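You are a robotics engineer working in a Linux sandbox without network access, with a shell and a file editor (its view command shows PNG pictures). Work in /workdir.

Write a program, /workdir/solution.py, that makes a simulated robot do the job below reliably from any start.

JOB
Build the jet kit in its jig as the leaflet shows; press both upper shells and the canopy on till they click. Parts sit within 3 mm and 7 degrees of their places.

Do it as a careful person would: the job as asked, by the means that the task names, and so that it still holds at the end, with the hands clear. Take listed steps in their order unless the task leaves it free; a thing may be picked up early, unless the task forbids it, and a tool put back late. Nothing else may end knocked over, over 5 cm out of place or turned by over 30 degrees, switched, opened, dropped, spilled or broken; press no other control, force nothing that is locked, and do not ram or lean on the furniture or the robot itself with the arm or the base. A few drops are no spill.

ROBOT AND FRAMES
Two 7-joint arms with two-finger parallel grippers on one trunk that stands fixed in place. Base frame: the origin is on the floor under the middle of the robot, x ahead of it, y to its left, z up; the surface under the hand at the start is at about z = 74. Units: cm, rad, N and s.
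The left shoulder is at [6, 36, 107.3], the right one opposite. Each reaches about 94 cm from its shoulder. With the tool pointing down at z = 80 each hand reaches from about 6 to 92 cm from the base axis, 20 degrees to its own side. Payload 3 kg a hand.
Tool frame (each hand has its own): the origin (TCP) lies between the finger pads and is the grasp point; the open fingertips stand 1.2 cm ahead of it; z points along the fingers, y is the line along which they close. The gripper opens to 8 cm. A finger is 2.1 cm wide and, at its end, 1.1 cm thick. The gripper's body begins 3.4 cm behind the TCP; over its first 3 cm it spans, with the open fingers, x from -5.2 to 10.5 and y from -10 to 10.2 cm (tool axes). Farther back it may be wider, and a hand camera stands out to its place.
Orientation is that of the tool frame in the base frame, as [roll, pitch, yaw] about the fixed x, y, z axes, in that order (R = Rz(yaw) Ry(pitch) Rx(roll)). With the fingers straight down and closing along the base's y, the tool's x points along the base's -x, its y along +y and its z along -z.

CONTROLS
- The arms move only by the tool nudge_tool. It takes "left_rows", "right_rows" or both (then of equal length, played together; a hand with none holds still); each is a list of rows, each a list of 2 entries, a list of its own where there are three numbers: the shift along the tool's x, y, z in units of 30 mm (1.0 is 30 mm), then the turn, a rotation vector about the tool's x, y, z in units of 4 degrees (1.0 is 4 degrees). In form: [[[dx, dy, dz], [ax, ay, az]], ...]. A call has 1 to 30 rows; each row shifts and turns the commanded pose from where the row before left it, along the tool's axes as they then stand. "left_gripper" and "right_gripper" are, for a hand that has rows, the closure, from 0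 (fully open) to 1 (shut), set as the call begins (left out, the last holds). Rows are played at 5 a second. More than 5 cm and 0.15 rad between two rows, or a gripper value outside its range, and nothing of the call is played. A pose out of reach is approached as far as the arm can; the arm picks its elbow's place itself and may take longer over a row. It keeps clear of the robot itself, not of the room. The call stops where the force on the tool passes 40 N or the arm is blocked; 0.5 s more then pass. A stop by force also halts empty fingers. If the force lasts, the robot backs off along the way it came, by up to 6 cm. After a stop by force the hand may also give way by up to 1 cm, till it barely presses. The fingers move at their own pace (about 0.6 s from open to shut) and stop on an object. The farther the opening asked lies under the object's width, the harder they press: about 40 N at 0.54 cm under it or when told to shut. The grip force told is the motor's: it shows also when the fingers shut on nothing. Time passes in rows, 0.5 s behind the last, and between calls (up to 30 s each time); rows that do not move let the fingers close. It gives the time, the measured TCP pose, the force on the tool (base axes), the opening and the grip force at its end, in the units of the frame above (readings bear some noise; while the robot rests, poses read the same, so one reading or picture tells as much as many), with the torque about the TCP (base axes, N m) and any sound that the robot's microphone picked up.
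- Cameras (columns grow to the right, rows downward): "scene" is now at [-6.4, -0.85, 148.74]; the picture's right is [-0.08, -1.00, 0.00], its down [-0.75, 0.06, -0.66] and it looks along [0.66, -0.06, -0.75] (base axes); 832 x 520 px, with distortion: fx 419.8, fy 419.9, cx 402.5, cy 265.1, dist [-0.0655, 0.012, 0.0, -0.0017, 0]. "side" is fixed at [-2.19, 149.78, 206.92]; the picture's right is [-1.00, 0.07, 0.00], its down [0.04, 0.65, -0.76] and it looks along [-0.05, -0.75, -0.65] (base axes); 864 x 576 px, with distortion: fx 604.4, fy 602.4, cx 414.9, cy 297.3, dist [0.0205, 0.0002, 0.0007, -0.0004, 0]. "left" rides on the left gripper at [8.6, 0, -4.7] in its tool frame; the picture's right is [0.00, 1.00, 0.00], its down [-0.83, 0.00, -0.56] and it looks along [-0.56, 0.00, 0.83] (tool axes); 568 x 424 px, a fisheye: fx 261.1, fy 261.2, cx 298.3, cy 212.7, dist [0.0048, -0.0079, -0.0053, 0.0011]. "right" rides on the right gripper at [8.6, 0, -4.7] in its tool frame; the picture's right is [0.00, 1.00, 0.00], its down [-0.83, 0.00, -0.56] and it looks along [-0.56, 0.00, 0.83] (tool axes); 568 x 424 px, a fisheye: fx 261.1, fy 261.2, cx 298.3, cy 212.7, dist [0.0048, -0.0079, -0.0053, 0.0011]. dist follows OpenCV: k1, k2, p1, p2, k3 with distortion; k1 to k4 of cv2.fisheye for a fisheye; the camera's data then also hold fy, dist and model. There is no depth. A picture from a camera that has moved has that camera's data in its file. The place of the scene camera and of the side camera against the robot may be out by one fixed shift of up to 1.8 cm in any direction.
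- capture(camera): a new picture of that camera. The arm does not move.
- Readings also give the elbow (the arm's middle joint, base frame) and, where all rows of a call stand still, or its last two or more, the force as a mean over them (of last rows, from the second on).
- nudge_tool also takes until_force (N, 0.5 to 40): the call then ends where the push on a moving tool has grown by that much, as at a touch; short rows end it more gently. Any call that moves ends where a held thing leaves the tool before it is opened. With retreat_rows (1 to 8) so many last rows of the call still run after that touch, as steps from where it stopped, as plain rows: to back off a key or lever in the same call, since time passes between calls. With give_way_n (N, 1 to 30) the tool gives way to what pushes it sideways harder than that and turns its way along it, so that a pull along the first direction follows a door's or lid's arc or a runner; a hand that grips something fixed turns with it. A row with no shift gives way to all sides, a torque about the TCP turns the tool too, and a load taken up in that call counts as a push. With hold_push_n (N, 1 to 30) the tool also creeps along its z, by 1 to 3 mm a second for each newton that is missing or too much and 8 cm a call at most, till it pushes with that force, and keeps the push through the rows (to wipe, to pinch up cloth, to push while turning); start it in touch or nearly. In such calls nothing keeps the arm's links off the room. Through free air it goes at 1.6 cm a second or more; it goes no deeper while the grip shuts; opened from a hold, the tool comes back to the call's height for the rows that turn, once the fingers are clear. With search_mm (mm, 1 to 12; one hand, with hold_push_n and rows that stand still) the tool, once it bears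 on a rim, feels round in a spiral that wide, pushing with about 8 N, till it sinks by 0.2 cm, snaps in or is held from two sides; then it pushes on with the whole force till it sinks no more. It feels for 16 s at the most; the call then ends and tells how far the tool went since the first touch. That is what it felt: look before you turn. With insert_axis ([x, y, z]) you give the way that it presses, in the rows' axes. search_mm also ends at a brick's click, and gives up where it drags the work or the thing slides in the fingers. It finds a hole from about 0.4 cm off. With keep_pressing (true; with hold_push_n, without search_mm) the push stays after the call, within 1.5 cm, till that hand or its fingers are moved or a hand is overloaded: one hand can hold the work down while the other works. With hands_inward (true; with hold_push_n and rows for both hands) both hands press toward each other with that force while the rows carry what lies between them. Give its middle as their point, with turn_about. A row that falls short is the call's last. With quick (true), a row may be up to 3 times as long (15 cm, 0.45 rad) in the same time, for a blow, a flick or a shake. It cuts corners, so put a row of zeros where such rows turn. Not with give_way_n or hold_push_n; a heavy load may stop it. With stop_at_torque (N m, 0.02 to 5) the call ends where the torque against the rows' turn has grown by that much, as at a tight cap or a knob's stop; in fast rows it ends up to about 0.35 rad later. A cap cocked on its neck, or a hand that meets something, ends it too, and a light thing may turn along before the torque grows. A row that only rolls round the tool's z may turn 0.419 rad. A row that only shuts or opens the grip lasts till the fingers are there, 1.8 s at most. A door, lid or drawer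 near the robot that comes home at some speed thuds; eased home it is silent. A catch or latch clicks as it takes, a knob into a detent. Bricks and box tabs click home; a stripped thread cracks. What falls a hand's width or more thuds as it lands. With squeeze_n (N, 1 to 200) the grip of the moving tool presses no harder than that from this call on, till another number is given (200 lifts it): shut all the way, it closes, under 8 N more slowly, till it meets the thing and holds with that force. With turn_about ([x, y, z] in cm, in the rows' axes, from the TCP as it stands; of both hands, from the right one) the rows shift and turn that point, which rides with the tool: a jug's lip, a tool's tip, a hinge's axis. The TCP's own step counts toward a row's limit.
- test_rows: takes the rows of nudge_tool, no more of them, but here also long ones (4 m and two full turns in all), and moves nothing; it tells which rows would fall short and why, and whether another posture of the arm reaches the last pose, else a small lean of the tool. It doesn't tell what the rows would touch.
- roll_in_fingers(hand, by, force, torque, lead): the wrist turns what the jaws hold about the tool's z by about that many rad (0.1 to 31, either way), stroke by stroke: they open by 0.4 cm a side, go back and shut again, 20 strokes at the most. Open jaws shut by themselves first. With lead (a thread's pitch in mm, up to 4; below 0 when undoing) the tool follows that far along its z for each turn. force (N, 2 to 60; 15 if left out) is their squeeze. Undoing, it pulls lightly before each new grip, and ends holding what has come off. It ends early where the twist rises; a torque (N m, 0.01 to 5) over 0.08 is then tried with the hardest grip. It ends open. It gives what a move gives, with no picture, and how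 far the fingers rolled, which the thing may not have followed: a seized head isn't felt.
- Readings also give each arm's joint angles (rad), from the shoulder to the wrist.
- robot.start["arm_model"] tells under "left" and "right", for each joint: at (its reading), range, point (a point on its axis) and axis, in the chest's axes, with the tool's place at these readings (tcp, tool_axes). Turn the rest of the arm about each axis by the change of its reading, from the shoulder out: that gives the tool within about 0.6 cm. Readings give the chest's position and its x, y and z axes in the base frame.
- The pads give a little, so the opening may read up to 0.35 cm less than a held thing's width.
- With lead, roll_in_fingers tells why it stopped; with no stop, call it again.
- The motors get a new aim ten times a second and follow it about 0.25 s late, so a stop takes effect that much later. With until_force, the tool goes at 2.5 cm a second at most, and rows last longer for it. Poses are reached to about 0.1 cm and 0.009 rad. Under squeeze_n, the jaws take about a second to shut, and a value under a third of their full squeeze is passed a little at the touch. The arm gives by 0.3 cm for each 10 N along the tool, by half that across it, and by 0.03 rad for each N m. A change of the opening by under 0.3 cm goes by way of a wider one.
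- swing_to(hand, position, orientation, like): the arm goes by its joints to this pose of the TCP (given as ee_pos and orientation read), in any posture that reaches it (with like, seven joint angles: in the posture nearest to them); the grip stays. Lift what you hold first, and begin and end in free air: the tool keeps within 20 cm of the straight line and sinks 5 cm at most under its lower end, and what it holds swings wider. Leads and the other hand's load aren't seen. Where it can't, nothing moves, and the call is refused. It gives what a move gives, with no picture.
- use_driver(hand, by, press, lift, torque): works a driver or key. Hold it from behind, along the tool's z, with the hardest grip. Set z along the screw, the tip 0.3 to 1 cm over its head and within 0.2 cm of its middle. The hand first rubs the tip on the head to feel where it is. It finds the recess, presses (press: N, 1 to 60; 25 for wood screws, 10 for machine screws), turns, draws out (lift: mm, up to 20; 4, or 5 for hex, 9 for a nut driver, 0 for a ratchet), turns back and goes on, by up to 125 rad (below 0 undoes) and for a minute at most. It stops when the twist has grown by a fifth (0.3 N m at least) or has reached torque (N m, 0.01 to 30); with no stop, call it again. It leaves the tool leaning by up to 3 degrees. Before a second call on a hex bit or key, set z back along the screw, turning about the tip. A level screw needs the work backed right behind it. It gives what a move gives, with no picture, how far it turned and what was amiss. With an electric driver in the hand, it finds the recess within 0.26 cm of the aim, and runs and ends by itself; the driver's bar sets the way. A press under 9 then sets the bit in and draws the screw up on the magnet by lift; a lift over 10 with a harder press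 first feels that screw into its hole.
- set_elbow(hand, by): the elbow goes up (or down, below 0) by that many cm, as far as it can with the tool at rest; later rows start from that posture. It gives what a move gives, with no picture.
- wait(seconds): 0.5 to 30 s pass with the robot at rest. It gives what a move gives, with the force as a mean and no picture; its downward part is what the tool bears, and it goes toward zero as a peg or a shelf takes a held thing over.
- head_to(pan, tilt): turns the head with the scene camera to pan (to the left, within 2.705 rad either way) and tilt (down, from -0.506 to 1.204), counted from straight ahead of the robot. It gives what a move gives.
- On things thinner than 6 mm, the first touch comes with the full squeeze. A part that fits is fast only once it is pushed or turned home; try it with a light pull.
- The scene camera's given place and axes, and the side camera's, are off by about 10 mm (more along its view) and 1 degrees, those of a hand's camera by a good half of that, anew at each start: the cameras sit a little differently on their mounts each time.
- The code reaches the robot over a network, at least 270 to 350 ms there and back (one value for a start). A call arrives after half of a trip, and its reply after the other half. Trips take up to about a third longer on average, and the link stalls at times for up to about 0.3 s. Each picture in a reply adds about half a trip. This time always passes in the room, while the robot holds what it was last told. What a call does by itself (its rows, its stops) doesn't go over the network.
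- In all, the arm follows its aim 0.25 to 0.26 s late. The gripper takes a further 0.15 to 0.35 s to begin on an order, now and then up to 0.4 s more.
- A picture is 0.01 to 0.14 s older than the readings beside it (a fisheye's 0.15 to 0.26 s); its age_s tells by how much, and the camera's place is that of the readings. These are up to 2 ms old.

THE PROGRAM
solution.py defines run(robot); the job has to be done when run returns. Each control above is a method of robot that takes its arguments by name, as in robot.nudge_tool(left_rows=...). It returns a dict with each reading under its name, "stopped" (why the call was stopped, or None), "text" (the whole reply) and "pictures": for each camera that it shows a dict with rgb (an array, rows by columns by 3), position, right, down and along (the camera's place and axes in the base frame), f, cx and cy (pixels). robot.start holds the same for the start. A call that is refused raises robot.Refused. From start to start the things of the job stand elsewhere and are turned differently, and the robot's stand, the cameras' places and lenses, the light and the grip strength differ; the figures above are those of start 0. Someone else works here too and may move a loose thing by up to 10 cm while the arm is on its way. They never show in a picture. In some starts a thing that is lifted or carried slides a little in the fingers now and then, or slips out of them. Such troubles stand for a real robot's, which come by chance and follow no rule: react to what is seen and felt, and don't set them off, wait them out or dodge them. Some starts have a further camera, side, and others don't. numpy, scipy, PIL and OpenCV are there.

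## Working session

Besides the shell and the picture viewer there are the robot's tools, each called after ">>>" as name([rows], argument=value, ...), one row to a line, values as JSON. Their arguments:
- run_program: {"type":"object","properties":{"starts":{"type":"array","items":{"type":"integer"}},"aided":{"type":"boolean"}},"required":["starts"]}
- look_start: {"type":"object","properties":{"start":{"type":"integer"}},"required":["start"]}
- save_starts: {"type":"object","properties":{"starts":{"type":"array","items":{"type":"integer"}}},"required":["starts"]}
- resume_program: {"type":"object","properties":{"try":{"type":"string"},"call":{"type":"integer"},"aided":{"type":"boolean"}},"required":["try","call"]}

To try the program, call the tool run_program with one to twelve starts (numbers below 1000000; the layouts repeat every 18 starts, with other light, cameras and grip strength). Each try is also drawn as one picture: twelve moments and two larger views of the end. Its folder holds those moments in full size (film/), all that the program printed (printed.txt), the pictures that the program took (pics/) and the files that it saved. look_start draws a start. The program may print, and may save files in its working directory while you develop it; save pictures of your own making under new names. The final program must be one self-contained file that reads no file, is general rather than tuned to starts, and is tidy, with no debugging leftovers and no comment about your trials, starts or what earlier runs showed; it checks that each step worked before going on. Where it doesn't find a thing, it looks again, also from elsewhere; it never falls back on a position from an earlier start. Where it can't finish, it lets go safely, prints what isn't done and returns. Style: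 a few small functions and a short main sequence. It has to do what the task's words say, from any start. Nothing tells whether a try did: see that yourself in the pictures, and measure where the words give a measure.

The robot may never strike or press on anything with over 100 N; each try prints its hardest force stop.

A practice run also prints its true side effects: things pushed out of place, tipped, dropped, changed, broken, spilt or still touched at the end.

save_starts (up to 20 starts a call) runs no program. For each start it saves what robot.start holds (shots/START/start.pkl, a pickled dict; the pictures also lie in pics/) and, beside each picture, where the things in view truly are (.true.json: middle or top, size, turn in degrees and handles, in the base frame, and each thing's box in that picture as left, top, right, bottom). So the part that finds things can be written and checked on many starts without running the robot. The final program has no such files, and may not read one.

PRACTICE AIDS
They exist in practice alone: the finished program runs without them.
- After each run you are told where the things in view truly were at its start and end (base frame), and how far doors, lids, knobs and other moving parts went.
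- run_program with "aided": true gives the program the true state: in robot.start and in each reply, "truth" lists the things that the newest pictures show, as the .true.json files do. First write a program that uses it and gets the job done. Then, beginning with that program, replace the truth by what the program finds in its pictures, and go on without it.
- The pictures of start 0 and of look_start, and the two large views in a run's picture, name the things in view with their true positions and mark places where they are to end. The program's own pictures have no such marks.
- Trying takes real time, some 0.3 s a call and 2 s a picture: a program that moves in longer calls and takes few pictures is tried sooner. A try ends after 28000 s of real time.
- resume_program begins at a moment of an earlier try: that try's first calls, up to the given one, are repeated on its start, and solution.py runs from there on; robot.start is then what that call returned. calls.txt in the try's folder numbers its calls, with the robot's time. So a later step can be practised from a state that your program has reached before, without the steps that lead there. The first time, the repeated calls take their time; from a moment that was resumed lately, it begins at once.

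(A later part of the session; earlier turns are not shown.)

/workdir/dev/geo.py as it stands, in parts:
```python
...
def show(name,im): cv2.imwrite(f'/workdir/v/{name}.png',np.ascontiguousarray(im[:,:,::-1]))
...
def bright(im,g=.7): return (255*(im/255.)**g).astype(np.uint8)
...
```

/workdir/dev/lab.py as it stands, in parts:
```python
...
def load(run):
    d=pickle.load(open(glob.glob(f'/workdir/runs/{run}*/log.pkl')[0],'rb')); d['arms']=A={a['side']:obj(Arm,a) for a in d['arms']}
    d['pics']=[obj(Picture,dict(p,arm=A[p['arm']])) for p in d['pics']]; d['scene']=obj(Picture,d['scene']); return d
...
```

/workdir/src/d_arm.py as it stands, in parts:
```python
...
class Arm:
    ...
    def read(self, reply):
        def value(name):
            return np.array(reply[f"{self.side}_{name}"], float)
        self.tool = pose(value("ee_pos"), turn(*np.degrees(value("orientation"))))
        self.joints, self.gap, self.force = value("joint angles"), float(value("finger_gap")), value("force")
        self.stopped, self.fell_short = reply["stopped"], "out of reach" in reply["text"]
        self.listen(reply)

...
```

```bash
cd /workdir && cat src/i_look.py
```

```text
# ---------------------------------------------------------------- looking

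PRESENT = .22
PRESENT_ON_JET = {"ballast": .35, "canopy": .38, "front shell": .3, "engine": .28, "nozzle": .28}
WHOLE_BENCH = np.array([(-58, -21), (62, 27.0)])


def glimpse_mat(bench):
    """A first idea of where the mat is, from the head's camera."""
    for arm in bench.arms:
        bench.park(arm)
    for pan, tilt in ((0, .85), (.3, .85), (-.3, .85), (0, 1.1), (0, .6)):
        bench.robot.head_to(pan=pan, tilt=tilt)
        mat = mat_outline([Picture(bench.robot.capture(camera="scene")["pictures"]["scene"])], bench.mat, .4)
        if mat is not None:
            return mat
    raise Trouble("the cutting mat is not in sight")


def fly_over(bench, arm, height=23):
    """Pictures of an arm's half of the bench, with the camera turned differently for each."""
    columns, way = ((-44, -27, -10), -1) if arm.side == "left" else ((41, 24, 7), 1)
    spots = [(x, y, 0) for y, order in ((-15, 1), (0, -1), (15, 1)) for x in columns[::order]]
    return [picture for count, spot in enumerate(moved(bench.table, spots))
            for picture in bench.view(arm, spot + height * UP, spot, way * (26 * count - 30))]


def on_grid(grid, rough):
    """The mat's frame from a frame on any crossing of its grid and a rough idea of it."""
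    lines = (moved(inv(grid), rough[:3, 3])[:2] + GRID_CROSSING) / GRID_PITCH
    return grid @ pose((*lines.round() * GRID_PITCH - GRID_CROSSING, 0))


def survey(bench):
    """Calibrate the hand cameras, and find the mat, the hull and the parts; True once that is done."""
    bench.mat = bench.table = glimpse_mat(bench)
    pictures = []
    for arm in bench.arms:
        arm.mount = arm.given_mount
        own = fly_over(bench, arm)
        grid, pictures = calibrate(arm, own, bench.mat), pictures + own
    rough = mat_outline(pictures, bench.mat, .3)
    bench.mat = bench.table = bench.fixtures.where = on_grid(grid, bench.mat if rough is None else rough)
    bench.hull.where = refine(SHAPES["hull"], bench.mat, nearest(pictures, bench.mat[:3, 3], 6), (.2, .2, .02, .1, .1, 1))[0]
    for kind, places in CRADLES.items():
        for thing, at in zip([thing for thing in bench.parts if thing.kind == kind], places):
            thing.where = bench.mat @ pose(at)
    sweep = Sweep(pictures, bench.mat, WHOLE_BENCH)
    for thing in sorted(bench.parts, key=lambda thing: -thing.shape.radius):
        if thing.where is None:
            match = find(bench, thing, sweep)
            note("found", thing.kind, match)
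            thing.where = match.where if match.quality > PRESENT else None
    return True


def find(bench, thing, sweep, *ruled_out):
    """The best match for a part in a sweep, away from other things and from points that are ruled out."""
    taken = np.vstack([moved(bench.table, SURROUNDINGS), *(other.cloud for other in bench.known(thing)), *ruled_out])
    return search(thing.kind, sweep, moved(inv(bench.mat), taken), lambda point: bench.in_the_way(point, thing))


def follow_mat(bench, pictures):
    """Take up a small shift of the mat from the grid in some pictures."""
    grid = bench.mat @ pose((*GRID_CROSSING, 0))
    for _ in range(2):
        marks = [grid_marks(picture, grid) for picture in pictures]
        for spread in (12, 6, 3, 1.5, .7):
            axis, place, pixel, slope = grid_equations(pictures, marks, grid)
            if min(np.bincount(axis, minlength=2)) < 30:
                return
            step = grid_step(axis, place, pixel, slope[:, 6:], spread)[0]
            grid = grid @ twist([*step[:2], 0, 0, 0, step[2]])
    bench.shift_mat(grid @ pose((*-GRID_CROSSING, 0)))


def cradle_under(bench, kind, where):
    """The point of the cradle that holds a part in a pose, or None."""
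    return next((at for at in moved(bench.mat, CRADLES.get(kind, np.zeros((0, 3)))) if norm(at - where[:3, 3]) < .6), None)


def rested(bench, kind, where, pictures, others):
    """A measured pose made level where the part plainly lies flat on the ground or in its cradle."""
    shape, centre = SHAPES[kind], moved(where, SHAPES[kind].centre)
    if kind in ROUND and abs(where[2, 0]) < .7:
        where = where @ pose(axes=turn(x=-np.degrees(np.arctan2(where[2, 1], where[2, 2]))))
    rest = max(rests(kind), key=lambda rest: rest[2, :3] @ where[2, :3])
    tilt = Rotation.align_vectors([UP], [where[:3, :3] @ rest[2, :3]])[0]
    level = pose(centre, tilt.as_matrix()) @ pose(-centre) @ where
    cradle = cradle_under(bench, kind, where)
    rise = bench.ground(centre) - moved(level, shape.corners)[:, 2].min() if cradle is None else cradle[2] - level[2, 3]
    if tilt.magnitude() * shape.radius > .2 + .01 * shape.radius or abs(rise) > .25:
        return where
    return refine(shape, shifted(level, rise * UP), pictures, (.2, .2, .005, .05, .05, 3), reaches=(3, 2), others=others)[0]


def askew(shape, where):
    """Poses near one, as of a part that has caught on a rim."""
    middle, tilt = pose(shape.centre), min(.25, .8 / shape.radius)
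    return [where @ middle @ twist(np.r_[.55 * side + .25 * UP, lean * np.cross(UP, side)]) @ inv(middle)
            for side in np.vstack([np.eye(3)[:2], -np.eye(3)[:2]]) for lean in (-tilt, tilt)]


def close_look(bench, thing, guess):
    """The pose of a loose part that may lie near a guess, from close by; None if it is not there."""
    thing.where, centre = guess, moved(guess, thing.shape.centre)
    pictures = bench.views_of(centre, max(12, 1.7 * thing.shape.radius))
    others, on_jet = bench.in_the_way(centre, thing), bench.on_jet(guess, thing.shape)
    match = best_of(matched(thing.kind, where, pictures, bench.mat, others=others)
                    for where in [guess] + askew(thing.shape, guess) * on_jet)
    if pictures and (thing.kind not in CRADLES or match.quality < PRESENT):
        patch = moved(inv(bench.mat), centre)[:2] + [[-1.5], [1.5]]
        match = best_of([match, find(bench, thing, Sweep(pictures, bench.mat, patch, thing.shape.radius + 2))])
    note("close", thing.kind, match)
    enough = PRESENT_ON_JET.get(thing.kind, PRESENT) if bench.on_jet(match.where, thing.shape) else PRESENT
    enough *= 1 if cradle_under(bench, thing.kind, match.where) is None else .65
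    return rested(bench, thing.kind, match.where, pictures, others) if match.quality > enough else None


def guesses(bench, thing):
    """Where a part may be: where it was last, on the ground near there, in its place, on other things, or anywhere."""
    def found_in(sweep):
        for _ in range(2):
            match = find(bench, thing, sweep, *tried)
            note("wide", thing.kind, sweep.rise, match)
            if match.quality < .7 * PRESENT:
                return
            yield match.where
            tried.append(moved(match.where, thing.shape.cloud))

    last, tried = thing.where, []
    if last is not None:
        yield last
        centre = np.r_[moved(last, thing.shape.centre)[:2], bench.mat[2, 3]]
        pictures, patch = bench.views_of(centre, 21, 4), moved(inv(bench.mat), centre)[:2] + [[-13], [13]]
        yield from found_in(Sweep(pictures, bench.mat, patch))
        free = [bench.place(step) for step in LEAFLET if step.kind == thing.kind and not bench.is_done(step)]
        yield from (place for place in free if norm((place[:3, 3] - centre)[:2]) < 10)
        yield from found_in(Sweep(pictures, bench.mat, patch, rise=6))
    for height in (21, 25):
        yield from found_in(Sweep([p for arm in bench.arms for p in fly_over(bench, arm, height)], bench.mat, WHOLE_BENCH))


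def locate(bench, thing):
    """Measure a loose part, wherever it has got to."""
    for guess in guesses(bench, thing):
        thing.where = close_look(bench, thing, guess)
        if thing.where is not None:
            return
    raise Lost(f"the {thing.kind} is nowhere to be seen")


def review(bench, point):
    """Look round a point, and find anew the loose parts that were near it and are not there any more."""
    pictures = bench.views_of(point, 21, 4)
    for thing in bench.loose():
        if norm((thing.centre - point)[:2]) < 17:
            match = matched(thing.kind, thing.where, pictures, bench.mat, others=bench.in_the_way(thing.centre, thing))
            note("review", thing.kind, match, apart(thing.kind, thing.where, match.where))
            if match.quality < .8 * PRESENT or norm(moved(match.where, thing.shape.centre) - thing.centre) > .4:
                with suppress(Lost):
                    locate(bench, thing)


def take_imprint(bench, arm):
    """See that the fingers have closed on the part as planned, and note how it looks between them."""
    thing, picture = arm.load, arm.picture()
    imprint = Imprint(thing.shape, picture.tool @ arm.held, picture)
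    note("held", thing.kind, imprint.support, likeness(thing.shape, imprint.seen, [picture], bench.mat), difference(arm.held, inv(picture.tool) @ imprint.seen))
    if imprint.support * likeness(thing.shape, imprint.seen, [picture], bench.mat) < .3 * PRESENT:
        raise Trouble(f"the {thing.kind} does not sit in the fingers as it should")
    arm.imprint = imprint


def track_held(arm, picture):
    """Take up a slide of the held part in the fingers, if its imprint fits clearly better elsewhere."""
    def fitted(slide, spread, reaches):
        guess = picture.tool @ twist(slide) @ arm.held
        where, support = refine(arm.imprint, guess, [picture], spread, picture.tool[:3, :3], reaches)
        return Match(inv(picture.tool) @ where, support - .12 * apart(arm.load.kind, inv(picture.tool) @ where, arm.held))
    still = fitted(np.zeros(6), (.01, .01, .01, .1, .1, .1), (2,))
    slides = itertools.product(np.arange(-.8, .9, .4), [0], (-.4, 0, .4, .8), [0], np.arange(-.3, .4, .15), [0])
    slid = best_of(fitted(np.array(slide), (.2, .06, .2, 2, 5, 2), (5, 2)) for slide in slides if still.quality < .65)
    note("track", arm.load.kind, len(arm.imprint.edges), still, slid, difference(arm.held, slid.where) if slid.quality else "")
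    if slid.quality > 1.4 * still.quality + .05:
        arm.held = slid.where
    arm.load.where = picture.tool @ arm.held


def measure_fitted(bench, thing, pictures, play):
    """Refine the pose of the hull, or of a part that sits level on it, by about so much."""
    spread = (play, play, .005, .05, .05, 20 * play / thing.shape.radius + .2)
    thing.where = refine(thing.shape, thing.where, pictures, spread, bench.mat[:3, :3], (7, 4, 2) if play > .09 else (3, 2),
                         bench.in_the_way(thing.centre, thing))[0]


def is_home(bench, step, where):
    """Whether a pose of a part is that of a step, well within the tolerance."""
    place = bench.place(step)
    where = min((where @ same for same in symmetries(step.kind)), key=lambda where: norm(where - place))
    middle = pose(SHAPES[step.kind].centre)
    error = difference(place @ middle, where @ middle)
    note("misfit", step.kind, error)
    aside, angle = (.45, 8) if step.depth > .8 else (.28, 6)
    return (norm(error[:3]) < aside and -error[:3] @ step.way < min(.22, .55 * step.depth)
            and np.degrees(norm(error[4:] if step.kind in ROUND else error[3:])) < angle)


def seen_home(bench, thing, step, pictures):
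    """Whether pictures show a part in the place of a step rather than caught beside it; updates its pose."""
    place, others = bench.place(step), bench.in_the_way(bench.place(step)[:3, 3], thing)
    proud = [place @ pose(-np.array(step.way) * out) for out in np.arange(.4, step.depth + .4, .5)]
    seated = matched(thing.kind, place, pictures, bench.mat, (.2, .2, .15, 2, 2, 3), others)
    rival = best_of(matched(thing.kind, where, pictures, bench.mat, others=others) for where in proud + askew(thing.shape, place))
    note("sits", thing.kind, seated, rival, difference(place, rival.where))
    match = seated if seated.quality > .87 * rival.quality else rival
    thing.where = match.where
    return is_home(bench, step, match.where) and match.quality > .5 * PRESENT


def look_at_jet(bench, point, height):
    """Pictures of a point on the jet from several sides; the mat and the hull are measured anew in them."""
    for last in (False, False, True):
        pictures = bench.views_of(point, height)
        follow_mat(bench, pictures)
        body = next((thing for thing in bench.parts if thing.kind == "rear shell" and thing.step), bench.hull)
        seen = refine(body.shape, body.where, pictures, (.2, .15, .1, .7, .5, 1), bench.mat[:3, :3], others=bench.in_the_way(point, body))
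        hull = seen[0] @ inv(body.where) @ bench.hull.where
        if last or (hull - bench.mat)[2, 3] < .35:
            break
        note("riding", difference(bench.mat, hull), seen[1])
        reseat_hull(bench, hull)
    measure_fitted(bench, bench.hull, pictures, .1)
    return pictures


def sight_spar(bench, step):
    """Measure how the bare end of the spar stands, since the spar has some play in the hull."""
    spar = bench.host(step)
    pictures = look_at_jet(bench, moved(bench.place(step), -2.5 * np.array(step.way)), 11)
    before = spar.where
    spar.where = refine(spar.shape, spar.where, pictures, (.08, .03, .005, 1.5, .05, 1), bench.mat[:3, :3], (4, 2),
                        bench.in_the_way(spar.centre, spar))[0]
    note("spar", difference(before, spar.where), difference(bench.hull.where @ pose((5.39, 0, 2.62)), spar.where))


def inspect(bench, thing, step):
    """Look closely at a part that was let go in its place, and tell whether it sits there; a click has told already."""
    pictures = look_at_jet(bench, moved(bench.place(step), thing.shape.centre), max(12, 1.5 * thing.shape.radius))
    if step.host not in ("hull", "spar"):
        measure_fitted(bench, bench.host(step), pictures, .08)
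    if not seen_home(bench, thing, step, pictures) and not step.clicks:
        return False
    if step.way[2]:
        thing.where = bench.place(step)
        measure_fitted(bench, thing, pictures, .15)
    return True
```

View /workdir/runs/035_start103/film.png

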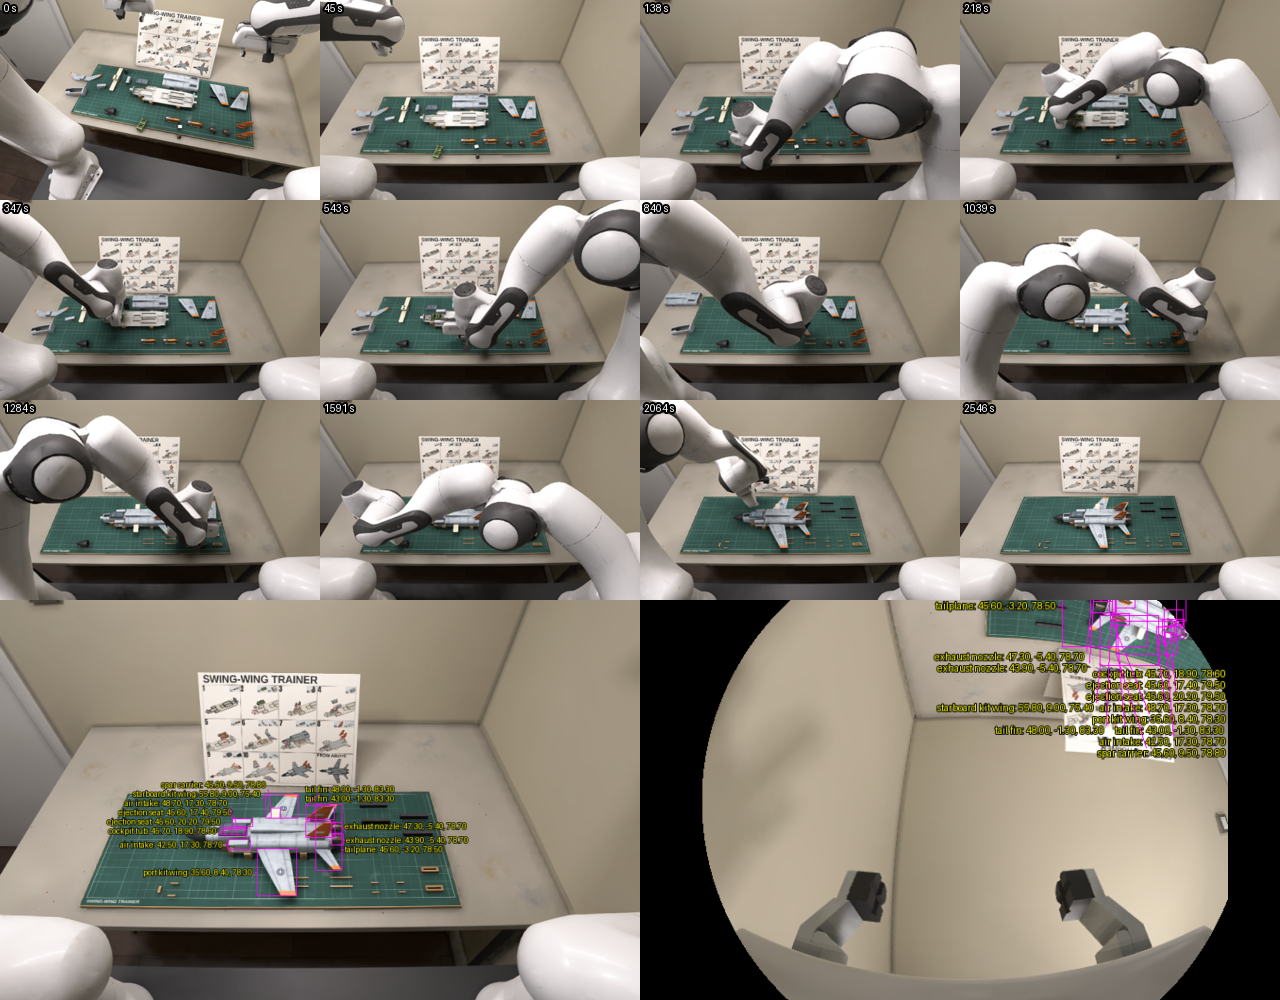

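```bash
cd /workdir && cat dev/v.py; sed -n '/^88[0-9] /,/^99[2] /p' runs/035_start103/replies.txt | cut -c1-200 | sed -n 1,70p
```

```text
exec(open('/workdir/dev/lab.py').read())
r,a,z=sys.argv[1],int(sys.argv[2]),int(sys.argv[3])
fs=[f for f in sorted(glob.glob(f'/workdir/runs/{r}*/p[0-9]*.pkl')) if a<=int(f[-8:-4])<=z]
fs=[fs[i] for i in np.unique(np.linspace(0,len(fs)-1,int(sys.argv[4]) if len(sys.argv)>4 else 6).astype(int))]
ims=[]
for f in fs:
    im=np.ascontiguousarray(bright(pickle.load(open(f,'rb'))['pic']['rgb'][:330,60:540],.8)); cv2.putText(im,f[-8:-4],(5,20),0,.7,(255,255,0),2); ims.append(im)
while len(ims)%3: ims.append(0*ims[0])
show('a',np.vstack([np.hstack(ims[i:i+3]) for i in range(0,len(ims),3)]))
880 1813.8 nudge r 5 {'until_force': 5} [54.37, -16.48, 77.6] [-0.2, -0.3, -0.9] [0.01, 0.02, -0.02] 8.02 | 
881 1815.0 nudge r 2 {} [54.49, -16.36, 77.64] [0.3, 1.1, 0.5] [-0.05, 0.04, 0.0] 8.02 | 
882 1816.3 nudge r 2 {} [54.41, -16.47, 77.54] [-0.5, 0.1, 0.1] [0.01, 0.0, -0.01] 8.02 | 
883 1818.1 nudge r 3 {'squeeze_n': 35, 'right_gripper': 1.0} [54.4, -16.46, 77.54] [-0.04, 0.09, 0.1] [0.03, 0.06, 0.0] 6.1 | 
885 1821.0 nudge r 7 {'until_force': 10} [54.27, -16.4, 80.42] [0.6, 0.5, 0.2] [0.02, -0.01, 0.0] 6.1 | 
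886 1825.8 nudge r 19 {} [32.21, 8.2, 80.24] [0.06, 0.07, -0.19] [0.02, 0.01, 0.0] 5.89 | 
888 1828.0 nudge r 2 {} [32.56, 8.11, 79.73] [0.7, -1.3, -0.5] [-0.02, 0.02, 0.0] 5.89 | 
889 1829.2 nudge r 2 {} [32.59, 8.01, 79.6] [-0.2, 1.0, -0.1] [-0.02, 0.02, 0.0] 5.89 | 
890 1830.5 nudge r 2 {} [32.45, 8.0, 79.5] [-0.4, -0.4, 0.3] [-0.01, -0.02, 0.0] 5.89 | 
891 1831.7 nudge r 2 {} [32.48, 8.06, 79.56] [-0.6, 0.0, 0.1] [-0.01, -0.02, -0.03] 5.89 | 
892 1838.6 nudge r 30 {'until_force': 3} [34.27, 8.21, 79.44] [-0.8, -0.6, 0.3] [0.04, 0.02, -0.01] 5.89 | 
893 1842.6 nudge r 30 {'until_force': 3} [35.05, 8.2, 79.43] [-0.4, -0.1, -0.1] [0.04, 0.02, 0.1] 5.89 | stopped in row 16 (right hand): the force on the tool changed by as much as was asked; the comm
894 1844.8 nudge r 7 {'hold_push_n': 4, 'give_way_n': 1} [35.19, 8.2, 79.38] [-3.11, -0.29, 0.52] [-0.02, 0.02, 0.17] 5.89 | 
895 1847.3 nudge r 29 {'until_force': 3} [35.53, 8.2, 79.36] [-2.0, 0.4, 0.5] [0.01, 0.0, 0.22] 5.89 | stopped in row 8 (right hand): the force on the tool changed by as much as was asked; the command
896 1849.0 nudge r 24 {'until_force': 3} [35.57, 8.2, 79.41] [-1.0, -0.7, 0.5] [0.01, 0.01, 0.22] 5.89 | stopped in row 4 (right hand): the force on the tool changed by as much as was asked; the comma
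897 1851.2 nudge r 7 {'hold_push_n': 4, 'give_way_n': 1} [35.63, 8.19, 79.4] [-3.35, -1.05, 0.18] [0.01, 0.05, 0.26] 5.89 | 
898 1852.7 nudge r 22 {'until_force': 3} [35.63, 8.2, 79.38] [-1.1, -0.9, 0.1] [-0.02, 0.02, 0.25] 5.89 | stopped in row 3 (right hand): the force on the tool changed by as much as was asked; the comm
899 1854.4 nudge r 22 {'until_force': 3} [35.66, 8.2, 79.44] [-0.7, 0.1, 0.7] [0.0, 0.04, 0.21] 5.89 | stopped in row 4 (right hand): the force on the tool changed by as much as was asked; the command
900 1856.6 nudge r 7 {'hold_push_n': 4, 'give_way_n': 1} [35.74, 8.18, 79.39] [-3.62, -1.4, 0.36] [0.06, 0.04, 0.23] 5.89 | 
901 1858.1 nudge r 20 {'until_force': 3} [35.75, 8.19, 79.37] [-1.2, 0.0, 0.3] [0.02, -0.03, 0.24] 5.89 | stopped in row 3 (right hand): the force on the tool changed by as much as was asked; the comm
902 1859.7 nudge r 20 {'until_force': 3} [35.75, 8.19, 79.39] [-1.0, -0.3, 0.7] [-0.03, 0.02, 0.24] 5.89 | stopped in row 4 (right hand): the force on the tool changed by as much as was asked; the com
903 1861.9 nudge r 7 {'hold_push_n': 4, 'give_way_n': 1} [35.83, 8.2, 79.4] [-3.2, -0.91, 0.41] [0.0, 0.01, 0.3] 5.89 | 
904 1864.1 nudge r 19 {'until_force': 3} [35.9, 8.18, 79.4] [-1.3, -0.5, -0.6] [0.02, 0.0, 0.2] 5.89 | stopped in row 7 (right hand): the force on the tool changed by as much as was asked; the command
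905 1865.7 nudge r 18 {'until_force': 3} [35.93, 8.18, 79.39] [0.2, -0.1, 0.1] [0.02, 0.02, 0.25] 5.89 | stopped in row 4 (right hand): the force on the tool changed by as much as was asked; the comma
906 1867.9 nudge r 7 {'hold_push_n': 4, 'give_way_n': 1} [36.03, 8.18, 79.42] [-3.02, -1.62, 0.03] [-0.01, 0.07, 0.31] 5.89 | 
907 1869.3 nudge r 15 {'until_force': 3} [36.03, 8.18, 79.37] [-1.6, 0.1, 0.3] [0.02, 0.02, 0.26] 5.89 | stopped in row 3 (right hand): the force on the tool changed by as much as was asked; the comma
908 1872.6 nudge r 12 {} [31.78, 8.26, 79.49] [0.0, -0.8, -0.3] [0.02, 0.0, 0.02] 5.88 | 
910 1874.8 nudge r 2 {} [32.37, 8.33, 79.64] [0.7, 0.2, -0.3] [-0.03, 0.0, 0.01] 5.88 | 
911 1876.0 nudge r 2 {} [32.51, 8.25, 79.56] [0.5, -0.3, -0.4] [-0.02, 0.01, -0.02] 5.88 | 
912 1877.3 nudge r 2 {} [32.28, 8.28, 79.59] [0.2, 0.2, 0.2] [-0.01, -0.01, 0.0] 5.88 | 
913 1878.5 nudge r 2 {} [32.37, 8.29, 79.57] [-0.6, -0.7, -1.5] [-0.03, 0.01, 0.01] 5.88 | 
914 1884.6 nudge r 30 {'until_force': 3} [33.82, 8.29, 79.51] [0.8, -1.3, -0.3] [-0.02, -0.01, -0.05] 5.88 | stopped in row 26 (right hand): the force on the tool changed by as much as was asked; the 
915 1886.8 nudge r 7 {'hold_push_n': 4, 'give_way_n': 1} [34.7, 8.22, 79.51] [-0.57, -1.66, -0.06] [0.03, -0.01, -0.05] 5.88 | 
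916 1889.2 nudge r 30 {'until_force': 3} [35.1, 8.22, 79.48] [-0.4, -0.9, -0.1] [0.02, 0.0, -0.02] 5.88 | stopped in row 8 (right hand): the force on the tool changed by as much as was asked; the comm
917 1890.7 nudge r 29 {'until_force': 3} [35.14, 8.22, 79.47] [0.0, -1.5, 0.7] [0.0, -0.01, 0.02] 5.88 | stopped in row 3 (right hand): the force on the tool changed by as much as was asked; the comma
918 1892.9 nudge r 7 {'hold_push_n': 4, 'give_way_n': 1} [35.54, 8.18, 79.51] [-1.53, -1.66, 0.02] [-0.01, 0.03, 0.1] 5.88 | 
919 1896.9 nudge r 22 {'until_force': 3} [36.17, 8.16, 79.37] [-1.0, -1.8, 0.5] [0.0, -0.04, 0.15] 5.88 | stopped in row 15 (right hand): the force on the tool changed by as much as was asked; the com
920 1898.5 nudge r 12 {'until_force': 3} [36.2, 8.14, 79.41] [-0.8, 0.4, 1.1] [0.01, 0.01, 0.21] 5.88 | stopped in row 4 (right hand): the force on the tool changed by as much as was asked; the comman
921 1900.7 nudge r 7 {'hold_push_n': 4, 'give_way_n': 1} [36.27, 8.15, 79.44] [-3.0, -0.65, 0.21] [0.02, 0.01, 0.29] 5.88 | 
922 1902.6 nudge r 10 {'until_force': 3} [36.36, 8.14, 79.43] [-1.4, 0.8, -0.2] [-0.04, 0.0, 0.25] 5.88 | stopped in row 5 (right hand): the force on the tool changed by as much as was asked; the comm
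923 1904.4 nudge r 8 {'until_force': 3} [36.4, 8.13, 79.46] [-1.2, 0.0, -0.4] [0.04, 0.05, 0.25] 5.88 | stopped in row 5 (right hand): the force on the tool changed by as much as was asked; the comman
924 1906.6 nudge r 7 {'hold_push_n': 4, 'give_way_n': 1} [36.48, 8.12, 79.44] [-3.61, -0.52, 0.46] [0.03, 0.05, 0.38] 5.88 | 
925 1908.4 nudge r 6 {'until_force': 3} [36.46, 8.12, 79.42] [-1.4, 0.2, 0.6] [0.05, 0.03, 0.24] 5.88 | stopped in row 5 (right hand): the force on the tool changed by as much as was asked; the comman
926 1910.2 nudge r 3 {'right_gripper': 0.08} [36.46, 8.12, 79.48] [-0.32, 0.15, 0.04] [0.06, 0.03, -0.03] 7.36 | 
927 1912.5 nudge r 7 {} [36.8, 8.17, 83.64] [-0.3, -0.5, -0.4] [-0.02, -0.04, 0.03] 7.36 | 
928 1916.9 nudge r 17 {'right_gripper': 0.0} [39.3, 14.55, 85.45] [-0.05, 0.26, 0.17] [0.0, -0.03, 0.02] 7.97 | 
930 1919.3 nudge r 5 {'right_gripper': 0.0} [30.21, 10.67, 85.25] [-0.67, -0.23, -0.22] [-0.01, -0.01, -0.01] 7.97 | 
932 1924.2 nudge r 17 {'right_gripper': 0.0} [41.43, 13.96, 85.48] [-0.1, -0.05, -0.21] [-0.01, 0.01, 0.0] 7.97 | 
934 1929.5 nudge r 12 {'right_gripper': 0.0} [56.98, 15.34, 85.79] [0.22, 0.17, 0.04] [0.02, 0.02, 0.02] 7.97 | 
936 1932.2 nudge r 6 {'right_gripper': 0.0} [44.52, 7.97, 87.38] [-0.29, -0.49, 0.0] [0.0, 0.0, -0.02] 7.97 | 
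938 1935.1 nudge r 7 {'right_gripper': 0.0} [48.31, 24.6, 90.0] [0.23, 0.23, 0.11] [-0.05, 0.0, 0.0] 7.97 | 
940 1939.4 nudge r 10 {'right_gripper': 0.0} [58.64, -2.85, 85.57] [-0.41, -0.66, -0.04] [0.0, -0.01, -0.01] 7.97 | 
942 1942.5 nudge r 8 {'right_gripper': 0.0} [47.45, -4.95, 89.59] [-0.39, -0.13, 0.55] [-0.02, 0.0, -0.03] 7.97 | 
944 1945.1 nudge r 6 {'right_gripper': 0.0} [51.05, 8.68, 89.57] [0.11, 0.65, 0.07] [-0.03, 0.02, 0.01] 7.97 | 
946 1957.7 nudge r 19 {'right_gripper': 0.0} [56.52, 16.21, 84.15] [-0.26, -0.03, -0.33] [0.04, 0.01, 0.01] 7.97 | 
948 1961.4 nudge r 11 {'right_gripper': 0.0} [53.97, 11.4, 83.93] [-0.12, -0.35, 0.18] [-0.03, -0.01, -0.02] 7.97 | 
950 1965.1 nudge r 11 {'right_gripper': 0.0} [58.51, 13.62, 84.06] [-0.17, -0.01, -0.09] [0.01, 0.0, 0.0] 7.97 | 
952 1971.0 nudge r 19 {'right_gripper': 0.0} [60.02, 13.1, 86.34] [-0.29, 0.09, -0.1] [-0.01, -0.02, 0.01] 7.97 | 
954 1973.7 nudge r 6 {'right_gripper': 0.0} [49.24, 11.16, 86.17] [-0.53, 0.07, -0.01] [-0.01, -0.01, 0.0] 7.97 | 
956 1979.0 nudge r 19 {'right_gripper': 0.0} [60.02, 10.58, 86.39] [0.01, 0.12, 0.11] [-0.03, -0.02, 0.0] 7.97 | 
958 1984.0 nudge r 12 {} [62.32, -14.73, 111.37] [-0.24, -0.76, 0.05] [-0.04, -0.01, 0.01] 7.97 | 
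959 1986.4 swing r 0 {} [41.95, -35.96, 137.35] [-0.3, -0.8, -0.4] [0.0, 0.02, 0.02] 7.97 | 
960 1991.1 nudge l 19 {'left_gripper': 0.0} [54.62, 7.58, 82.6] [0.22, -0.5, -0.43] [0.01, 0.0, 0.03] 8.0 | 
961 1992.4 nudge l 2 {} [54.41, 7.64, 80.96] [-0.6, 0.0, -1.1] [0.02, -0.01, 0.02] 8.0 | 
962 1993.6 nudge l 2 {} [54.42, 7.91, 80.89] [-0.8, -0.8, 0.0] [-0.02, 0.02, -0.01] 8.0 | 
963 1994.8 nudge l 2 {} [54.45, 7.79, 80.9] [0.0, -0.9, -0.3] [0.02, 0.0, -0.01] 8.0 | 
964 1996.9 nudge l 6 {'until_force': 5} [54.27, 7.86, 79.18] [-0.6, -0.3, 0.4] [0.02, -0.04, 0.0] 8.0 | 
965 1998.1 nudge l 2 {} [54.29, 7.86, 79.21] [-0.2, 0.2, -0.1] [-0.01, 0.01, 0.02] 8.0 | 
966 1999.3 nudge l 2 {} [54.25, 7.86, 79.28] [-0.6, 0.5, 0.3] [0.0, -0.03, -0.03] 8.0 | 
967 2000.6 nudge l 2 {} [54.25, 7.88, 79.17] [0.4, -0.3, -0.4] [0.0, 0.0, 0.0] 8.0 | 
```

```bash
cd /workdir && cat dev/lab.py && ls runs/035_start103/p08[3-9]* runs/035_start103/p09* | xargs -n1 basename | tr '\n' ' ' && python3 - <<'E'
exec(open('/workdir/dev/lab.py').read())
ims=[]
for n in (884,887,909,931,935,937,947,949,951,953,971,974):
    f=f'/workdir/runs/035_start103/p{n:04d}.pkl'
    im=np.ascontiguousarray(bright(pickle.load(open(f,'rb'))['pic']['rgb'][:330,60:540],.8)); cv2.putText(im,f[-8:-4],(5,20),0,.7,(255,255,0),2); ims.append(im)
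show('a',np.vstack([np.hstack(ims[i:i+3]) for i in range(0,len(ims),3)]))
E
```

```text
import sys,glob,pickle,time,json,os
sys.path.insert(0,'/workdir/dev')
for _f in sorted(glob.glob('/workdir/src/[a-y]_*.py')): exec(compile(open(_f).read(),_f,'exec'))
def note(*a): pass
from geo import show,grid,ruler,bright
np.set_printoptions(precision=2,suppress=True,linewidth=170)
def obj(cls,d):
    o=cls.__new__(cls); o.__dict__.update(d); return o
def load(run):
    d=pickle.load(open(glob.glob(f'/workdir/runs/{run}*/log.pkl')[0],'rb')); d['arms']=A={a['side']:obj(Arm,a) for a in d['arms']}
    d['pics']=[obj(Picture,dict(p,arm=A[p['arm']])) for p in d['pics']]; d['scene']=obj(Picture,d['scene']); return d
def mosaic(pics,mat,x0,x1,y0,y1,res,z=0,pw=12):
    xs,ys=np.arange(x0,x1,1/res),np.arange(y0,y1,1/res); acc=0;W=1e-30
    for p in pics:
        v,s=p.plan_view(mat,xs,ys,z); e=moved(inv(mat),p.eye); w=s*(1+((xs[:,None]-e[0])**2+(ys-e[1])**2)/e[2]**2)**-pw
        acc=acc+v*w[...,None]; W=W+w
    return np.ascontiguousarray((acc/W[...,None]).astype(np.uint8).transpose(1,0,2)[::-1])
NAME={'nose ballast':'ballast','cockpit tub':'tub','ejection seat':'seat','air intake':'intake','spar carrier':'spar','tailplane':'tailplane'}
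def crop(p,c,w,res,T=None,shape=None,others=None,gamma=.75):
    c=np.array(c,float); d=unit(c-p.eye); ex=unit(np.cross(p.camera[:3,1],d)); ey=np.cross(d,ex); F=pose(c,np.c_[ey,ex,-d]); g=(np.arange(int(w*res))+.5)/res-w/2
    im=np.ascontiguousarray(bright(cv2.remap(p.rgb,p.project(moved(F,lattice(g,g,[0])[:,:,0])),None,cv2.INTER_CUBIC),gamma))
    if T is not None:
        X=moved(T,shape.visible_edges(T,p,NOTHING if others is None else others)[0])-p.eye; Y=X*(norm(c-p.eye)/(X@d))[:,None]
        for u,v in zip((Y@ex+w/2)*res-.5,(Y@ey+w/2)*res-.5):
            if 0<=u<len(im)-1 and 0<=v<len(im)-1: im[int(v):int(v)+2,int(u):int(u)+2]=(255,0,255)
    return im
def rpy(T): return Rotation.from_matrix(T[:3,:3]).as_euler('xyz',degrees=True)
def true_pose(t):
    s=SHAPES[NAME[t['name']]]; R=turn(z=t['yaw']); return pose(np.array(t['centre'])-R@((s.corners.min(0)+s.corners.max(0))/2),R)
def groups(d):
    G={}
    for p in d['pics']:
        if p.tag!='s': G.setdefault(id(p.tag),(p.tag,[]))[1].append(p)
    return list(G.values())
RUNS=(18,19,21,22,24,25,27,28,31,35)
def old(p):
    C=p.camera; return dict(rgb=p.rgb,position=C[:3,3],right=C[:3,0],down=C[:3,1],along=C[:3,2],f=p.focal[0],fy=p.focal[1],cx=p.centre[0],cy=p.centre[1],dist=p.dist,model='fisheye',gap=p.gap)
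def multifit(build,par,inst,dof=(0,1,5),its=2,step=.15):
    """inst: [(T,pics)]; joint fit of the dimensions over all instances"""
    import mesh as M
    names=list(par); par=dict(par); inst=[[T,[old(p) for p in P]] for T,P in inst]; dof=list(dof); k=len(dof)
    for R in (4,3,2,2)[-its-1:]:
        me=M.Mesh(build(**par),step); dP=[me.pts(np.vstack([v for v,f in build(**{**par,n:par[n]+.01})]))-me.P for n in names]; rows=[]
        for j,(T,L) in enumerate(inst):
            for p in L:
                i,sil=me.visible(moved(inv(T),p['position'])); X=moved(T,me.P[i]); ok=M.free(p,M.proj(p,X)); i=i[ok];X=X[ok]
                if len(i)<3: continue
                uv,n,g,d,G,sc=M.profiles(p,X,me.T[i]@T[:3,:3].T,R); gl=g@T[:3,:3]; J=np.zeros((len(i),len(names)+k*len(inst)))
                J[:,:len(names)]=np.stack([(gl*q[i]).sum(1)*100 for q in dP],1); J[:,len(names)+k*j:][:,:k]=np.c_[gl,np.cross(me.P[i],gl)][:,dof]
                rows.append((J,*M.peaks(G,d),np.minimum(sc*me.len[i]/3,1)))
        J,D,S,w=map(np.concatenate,zip(*rows)); x,H,sup=M.solve(J,D,S,w,np.eye(J.shape[1])*100,np.geomspace(R*.45,.6,8))
        for n,v in zip(names,x): par[n]+=v
        for j,it in enumerate(inst): e=np.zeros(6); e[dof]=x[len(names)+k*j:][:k]; it[0]=it[0]@twist(e)
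    sd=np.sqrt(np.diag(inv(H+np.eye(len(H))))); print(len(inst),'sup %.2f'%sup,', '.join(f'{n}={par[n]:.2f}'+('?' if s>.015 else '') for n,s in zip(names,sd)))
    return par,[T for T,_ in inst]
LAID=[('engine',(11.17,-11,1.0)),('engine',(20.97,-11,1.0)),('nozzle',(27.84,-12.47,1.1)),('nozzle',(33.64,-12.47,1.1)),('fin',(41.28,-8.15,0)),('fin',(41.28,-12.95,0)),('starboard wing',(39.83,.5,1.74)),('port wing',(29.83,13,1.74)),('nose cone',(-15.5,-13.03,1.72)),('hull',(0,0,0))]
def exact(d):
    m=d['mat']; return pose((round((m[0,3]-.5)/5)*5+.5,round(m[1,3]/5)*5,75),turn(z=-90))
def nearby(P,c,r=19): return [p for p in P if norm((p.eye-c)[:2])<r and p.shows(p.project(np.array([c])))[0]]
def hull_pose(d):
    P=[p for p in d['pics'] if p.tag=='s']; return exact(d)
def laid_cloud(): return np.vstack([moved(pose(a),SHAPES[k].cloud) for k,a in LAID]+[SHAPES['fixtures'].cloud])
def best_views(P,c,n=4):
    Q=[p for p in P if p.shows(p.project(np.array([c])))[0]]; return sorted(Q,key=lambda p:norm(p.eye-c))[:n]
class Fake:
    def __init__(s,n): s.start=pickle.load(open(f'/workdir/shots/{n%18}/start.pkl','rb'))
OFFS={0:(0,0),1:(10,10),2:(-5,-5),3:(-15,5),4:(-10,15),5:(-5,5),6:(0,10),7:(-10,0),8:(0,10),9:(10,0),10:(-20,10),11:(0,0),12:(-10,5),13:(-20,15),14:(10,10),15:(-15,5),16:(0,10),17:(10,0)}
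def fake_bench(n,found):
    b=Bench(Fake(n)); dx,dy=OFFS[n%18]; b.mat=b.table=pose((65.5+dx,dy,75),turn(z=-90)); b.fixtures.where=b.hull.where=b.mat
    found=list(found)+[(k,b.mat@pose(a)) for k,A in CRADLES.items() for a in A if k!='hull' and k not in [f[0] for f in found]]
    for k,w in found: next(t for t in b.parts if t.kind==k and t.where is None).where=w
    return b
def describe(b,p):
    a,g=p.stations()[:2]; f=lambda T:f'{np.degrees(np.arccos(-T[2,2])):.0f}'; cl=None
    return f"{p.arm.side[0]} w{p.grip.width:.1f} c{p.grip.cost:.1f} lean{f(a)}/{f(g)}"
def loadp(f):
    d=pickle.load(open(f,'rb')); s=d['state']; b=Bench.__new__(Bench); b.pulled=False; b.arms=[obj(Arm,dict(dict(mishaps=[]),**a,load=None)) for a in s['arms']]; b.mat,b.table=s['mat'],s['table']
    b.fixtures,b.hull,*b.parts=[Thing(k,w,None if i is None else LEAFLET[i]) for k,w,i in s['things']]
    for k,v in s.get('extra',{}).items(): setattr(b,k,v)
    a=next(a for a in b.arms if a.side==d['side']); a.load=None if d['load'] is None else b.parts[d['load']]
    p=obj(Picture,dict(d['pic'],arm=a)); p.bench=b; p.truth=d.get('truth'); p.n=int(f[-8:-4]); return p
def pics(run,a=0,z=99999): return [loadp(f) for f in sorted(glob.glob(f'/workdir/runs/{run}*/p[0-9]*.pkl')) if a<=int(f[-8:-4])<=z]
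def loads(run,i):
    s=pickle.load(open(glob.glob(f'/workdir/runs/{run}*/s{i:02d}.pkl')[0],'rb')); b=Bench.__new__(Bench); b.pulled=False; b.arms=[obj(Arm,dict(dict(mishaps=[]),**a,load=None)) for a in s['arms']]; b.mat,b.table=s['mat'],s['table']
    b.fixtures,b.hull,*b.parts=[Thing(k,w,None if i is None else LEAFLET[i]) for k,w,i in s['things']]
    for k,v in s.get('extra',{}).items(): setattr(b,k,v)
    return b
p0839.pkl p0842.pkl p0855.pkl p0857.pkl p0859.pkl p0861.pkl p0863.pkl p0865.pkl p0867.pkl p0869.pkl p0871.pkl p0884.pkl p0887.pkl p0909.pkl p0929.pkl p0931.pkl p0933.pkl p0935.pkl p0937.pkl p0939.pkl p0941.pkl p0943.pkl p0945.pkl p0947.pkl p0949.pkl p0951.pkl p0953.pkl p0955.pkl p0957.pkl p0971.pkl p0974.pkl p0987.pkl p0989.pkl p0991.pkl p0993.pkl p0995.pkl p0997.pkl p0999.pkl 
```

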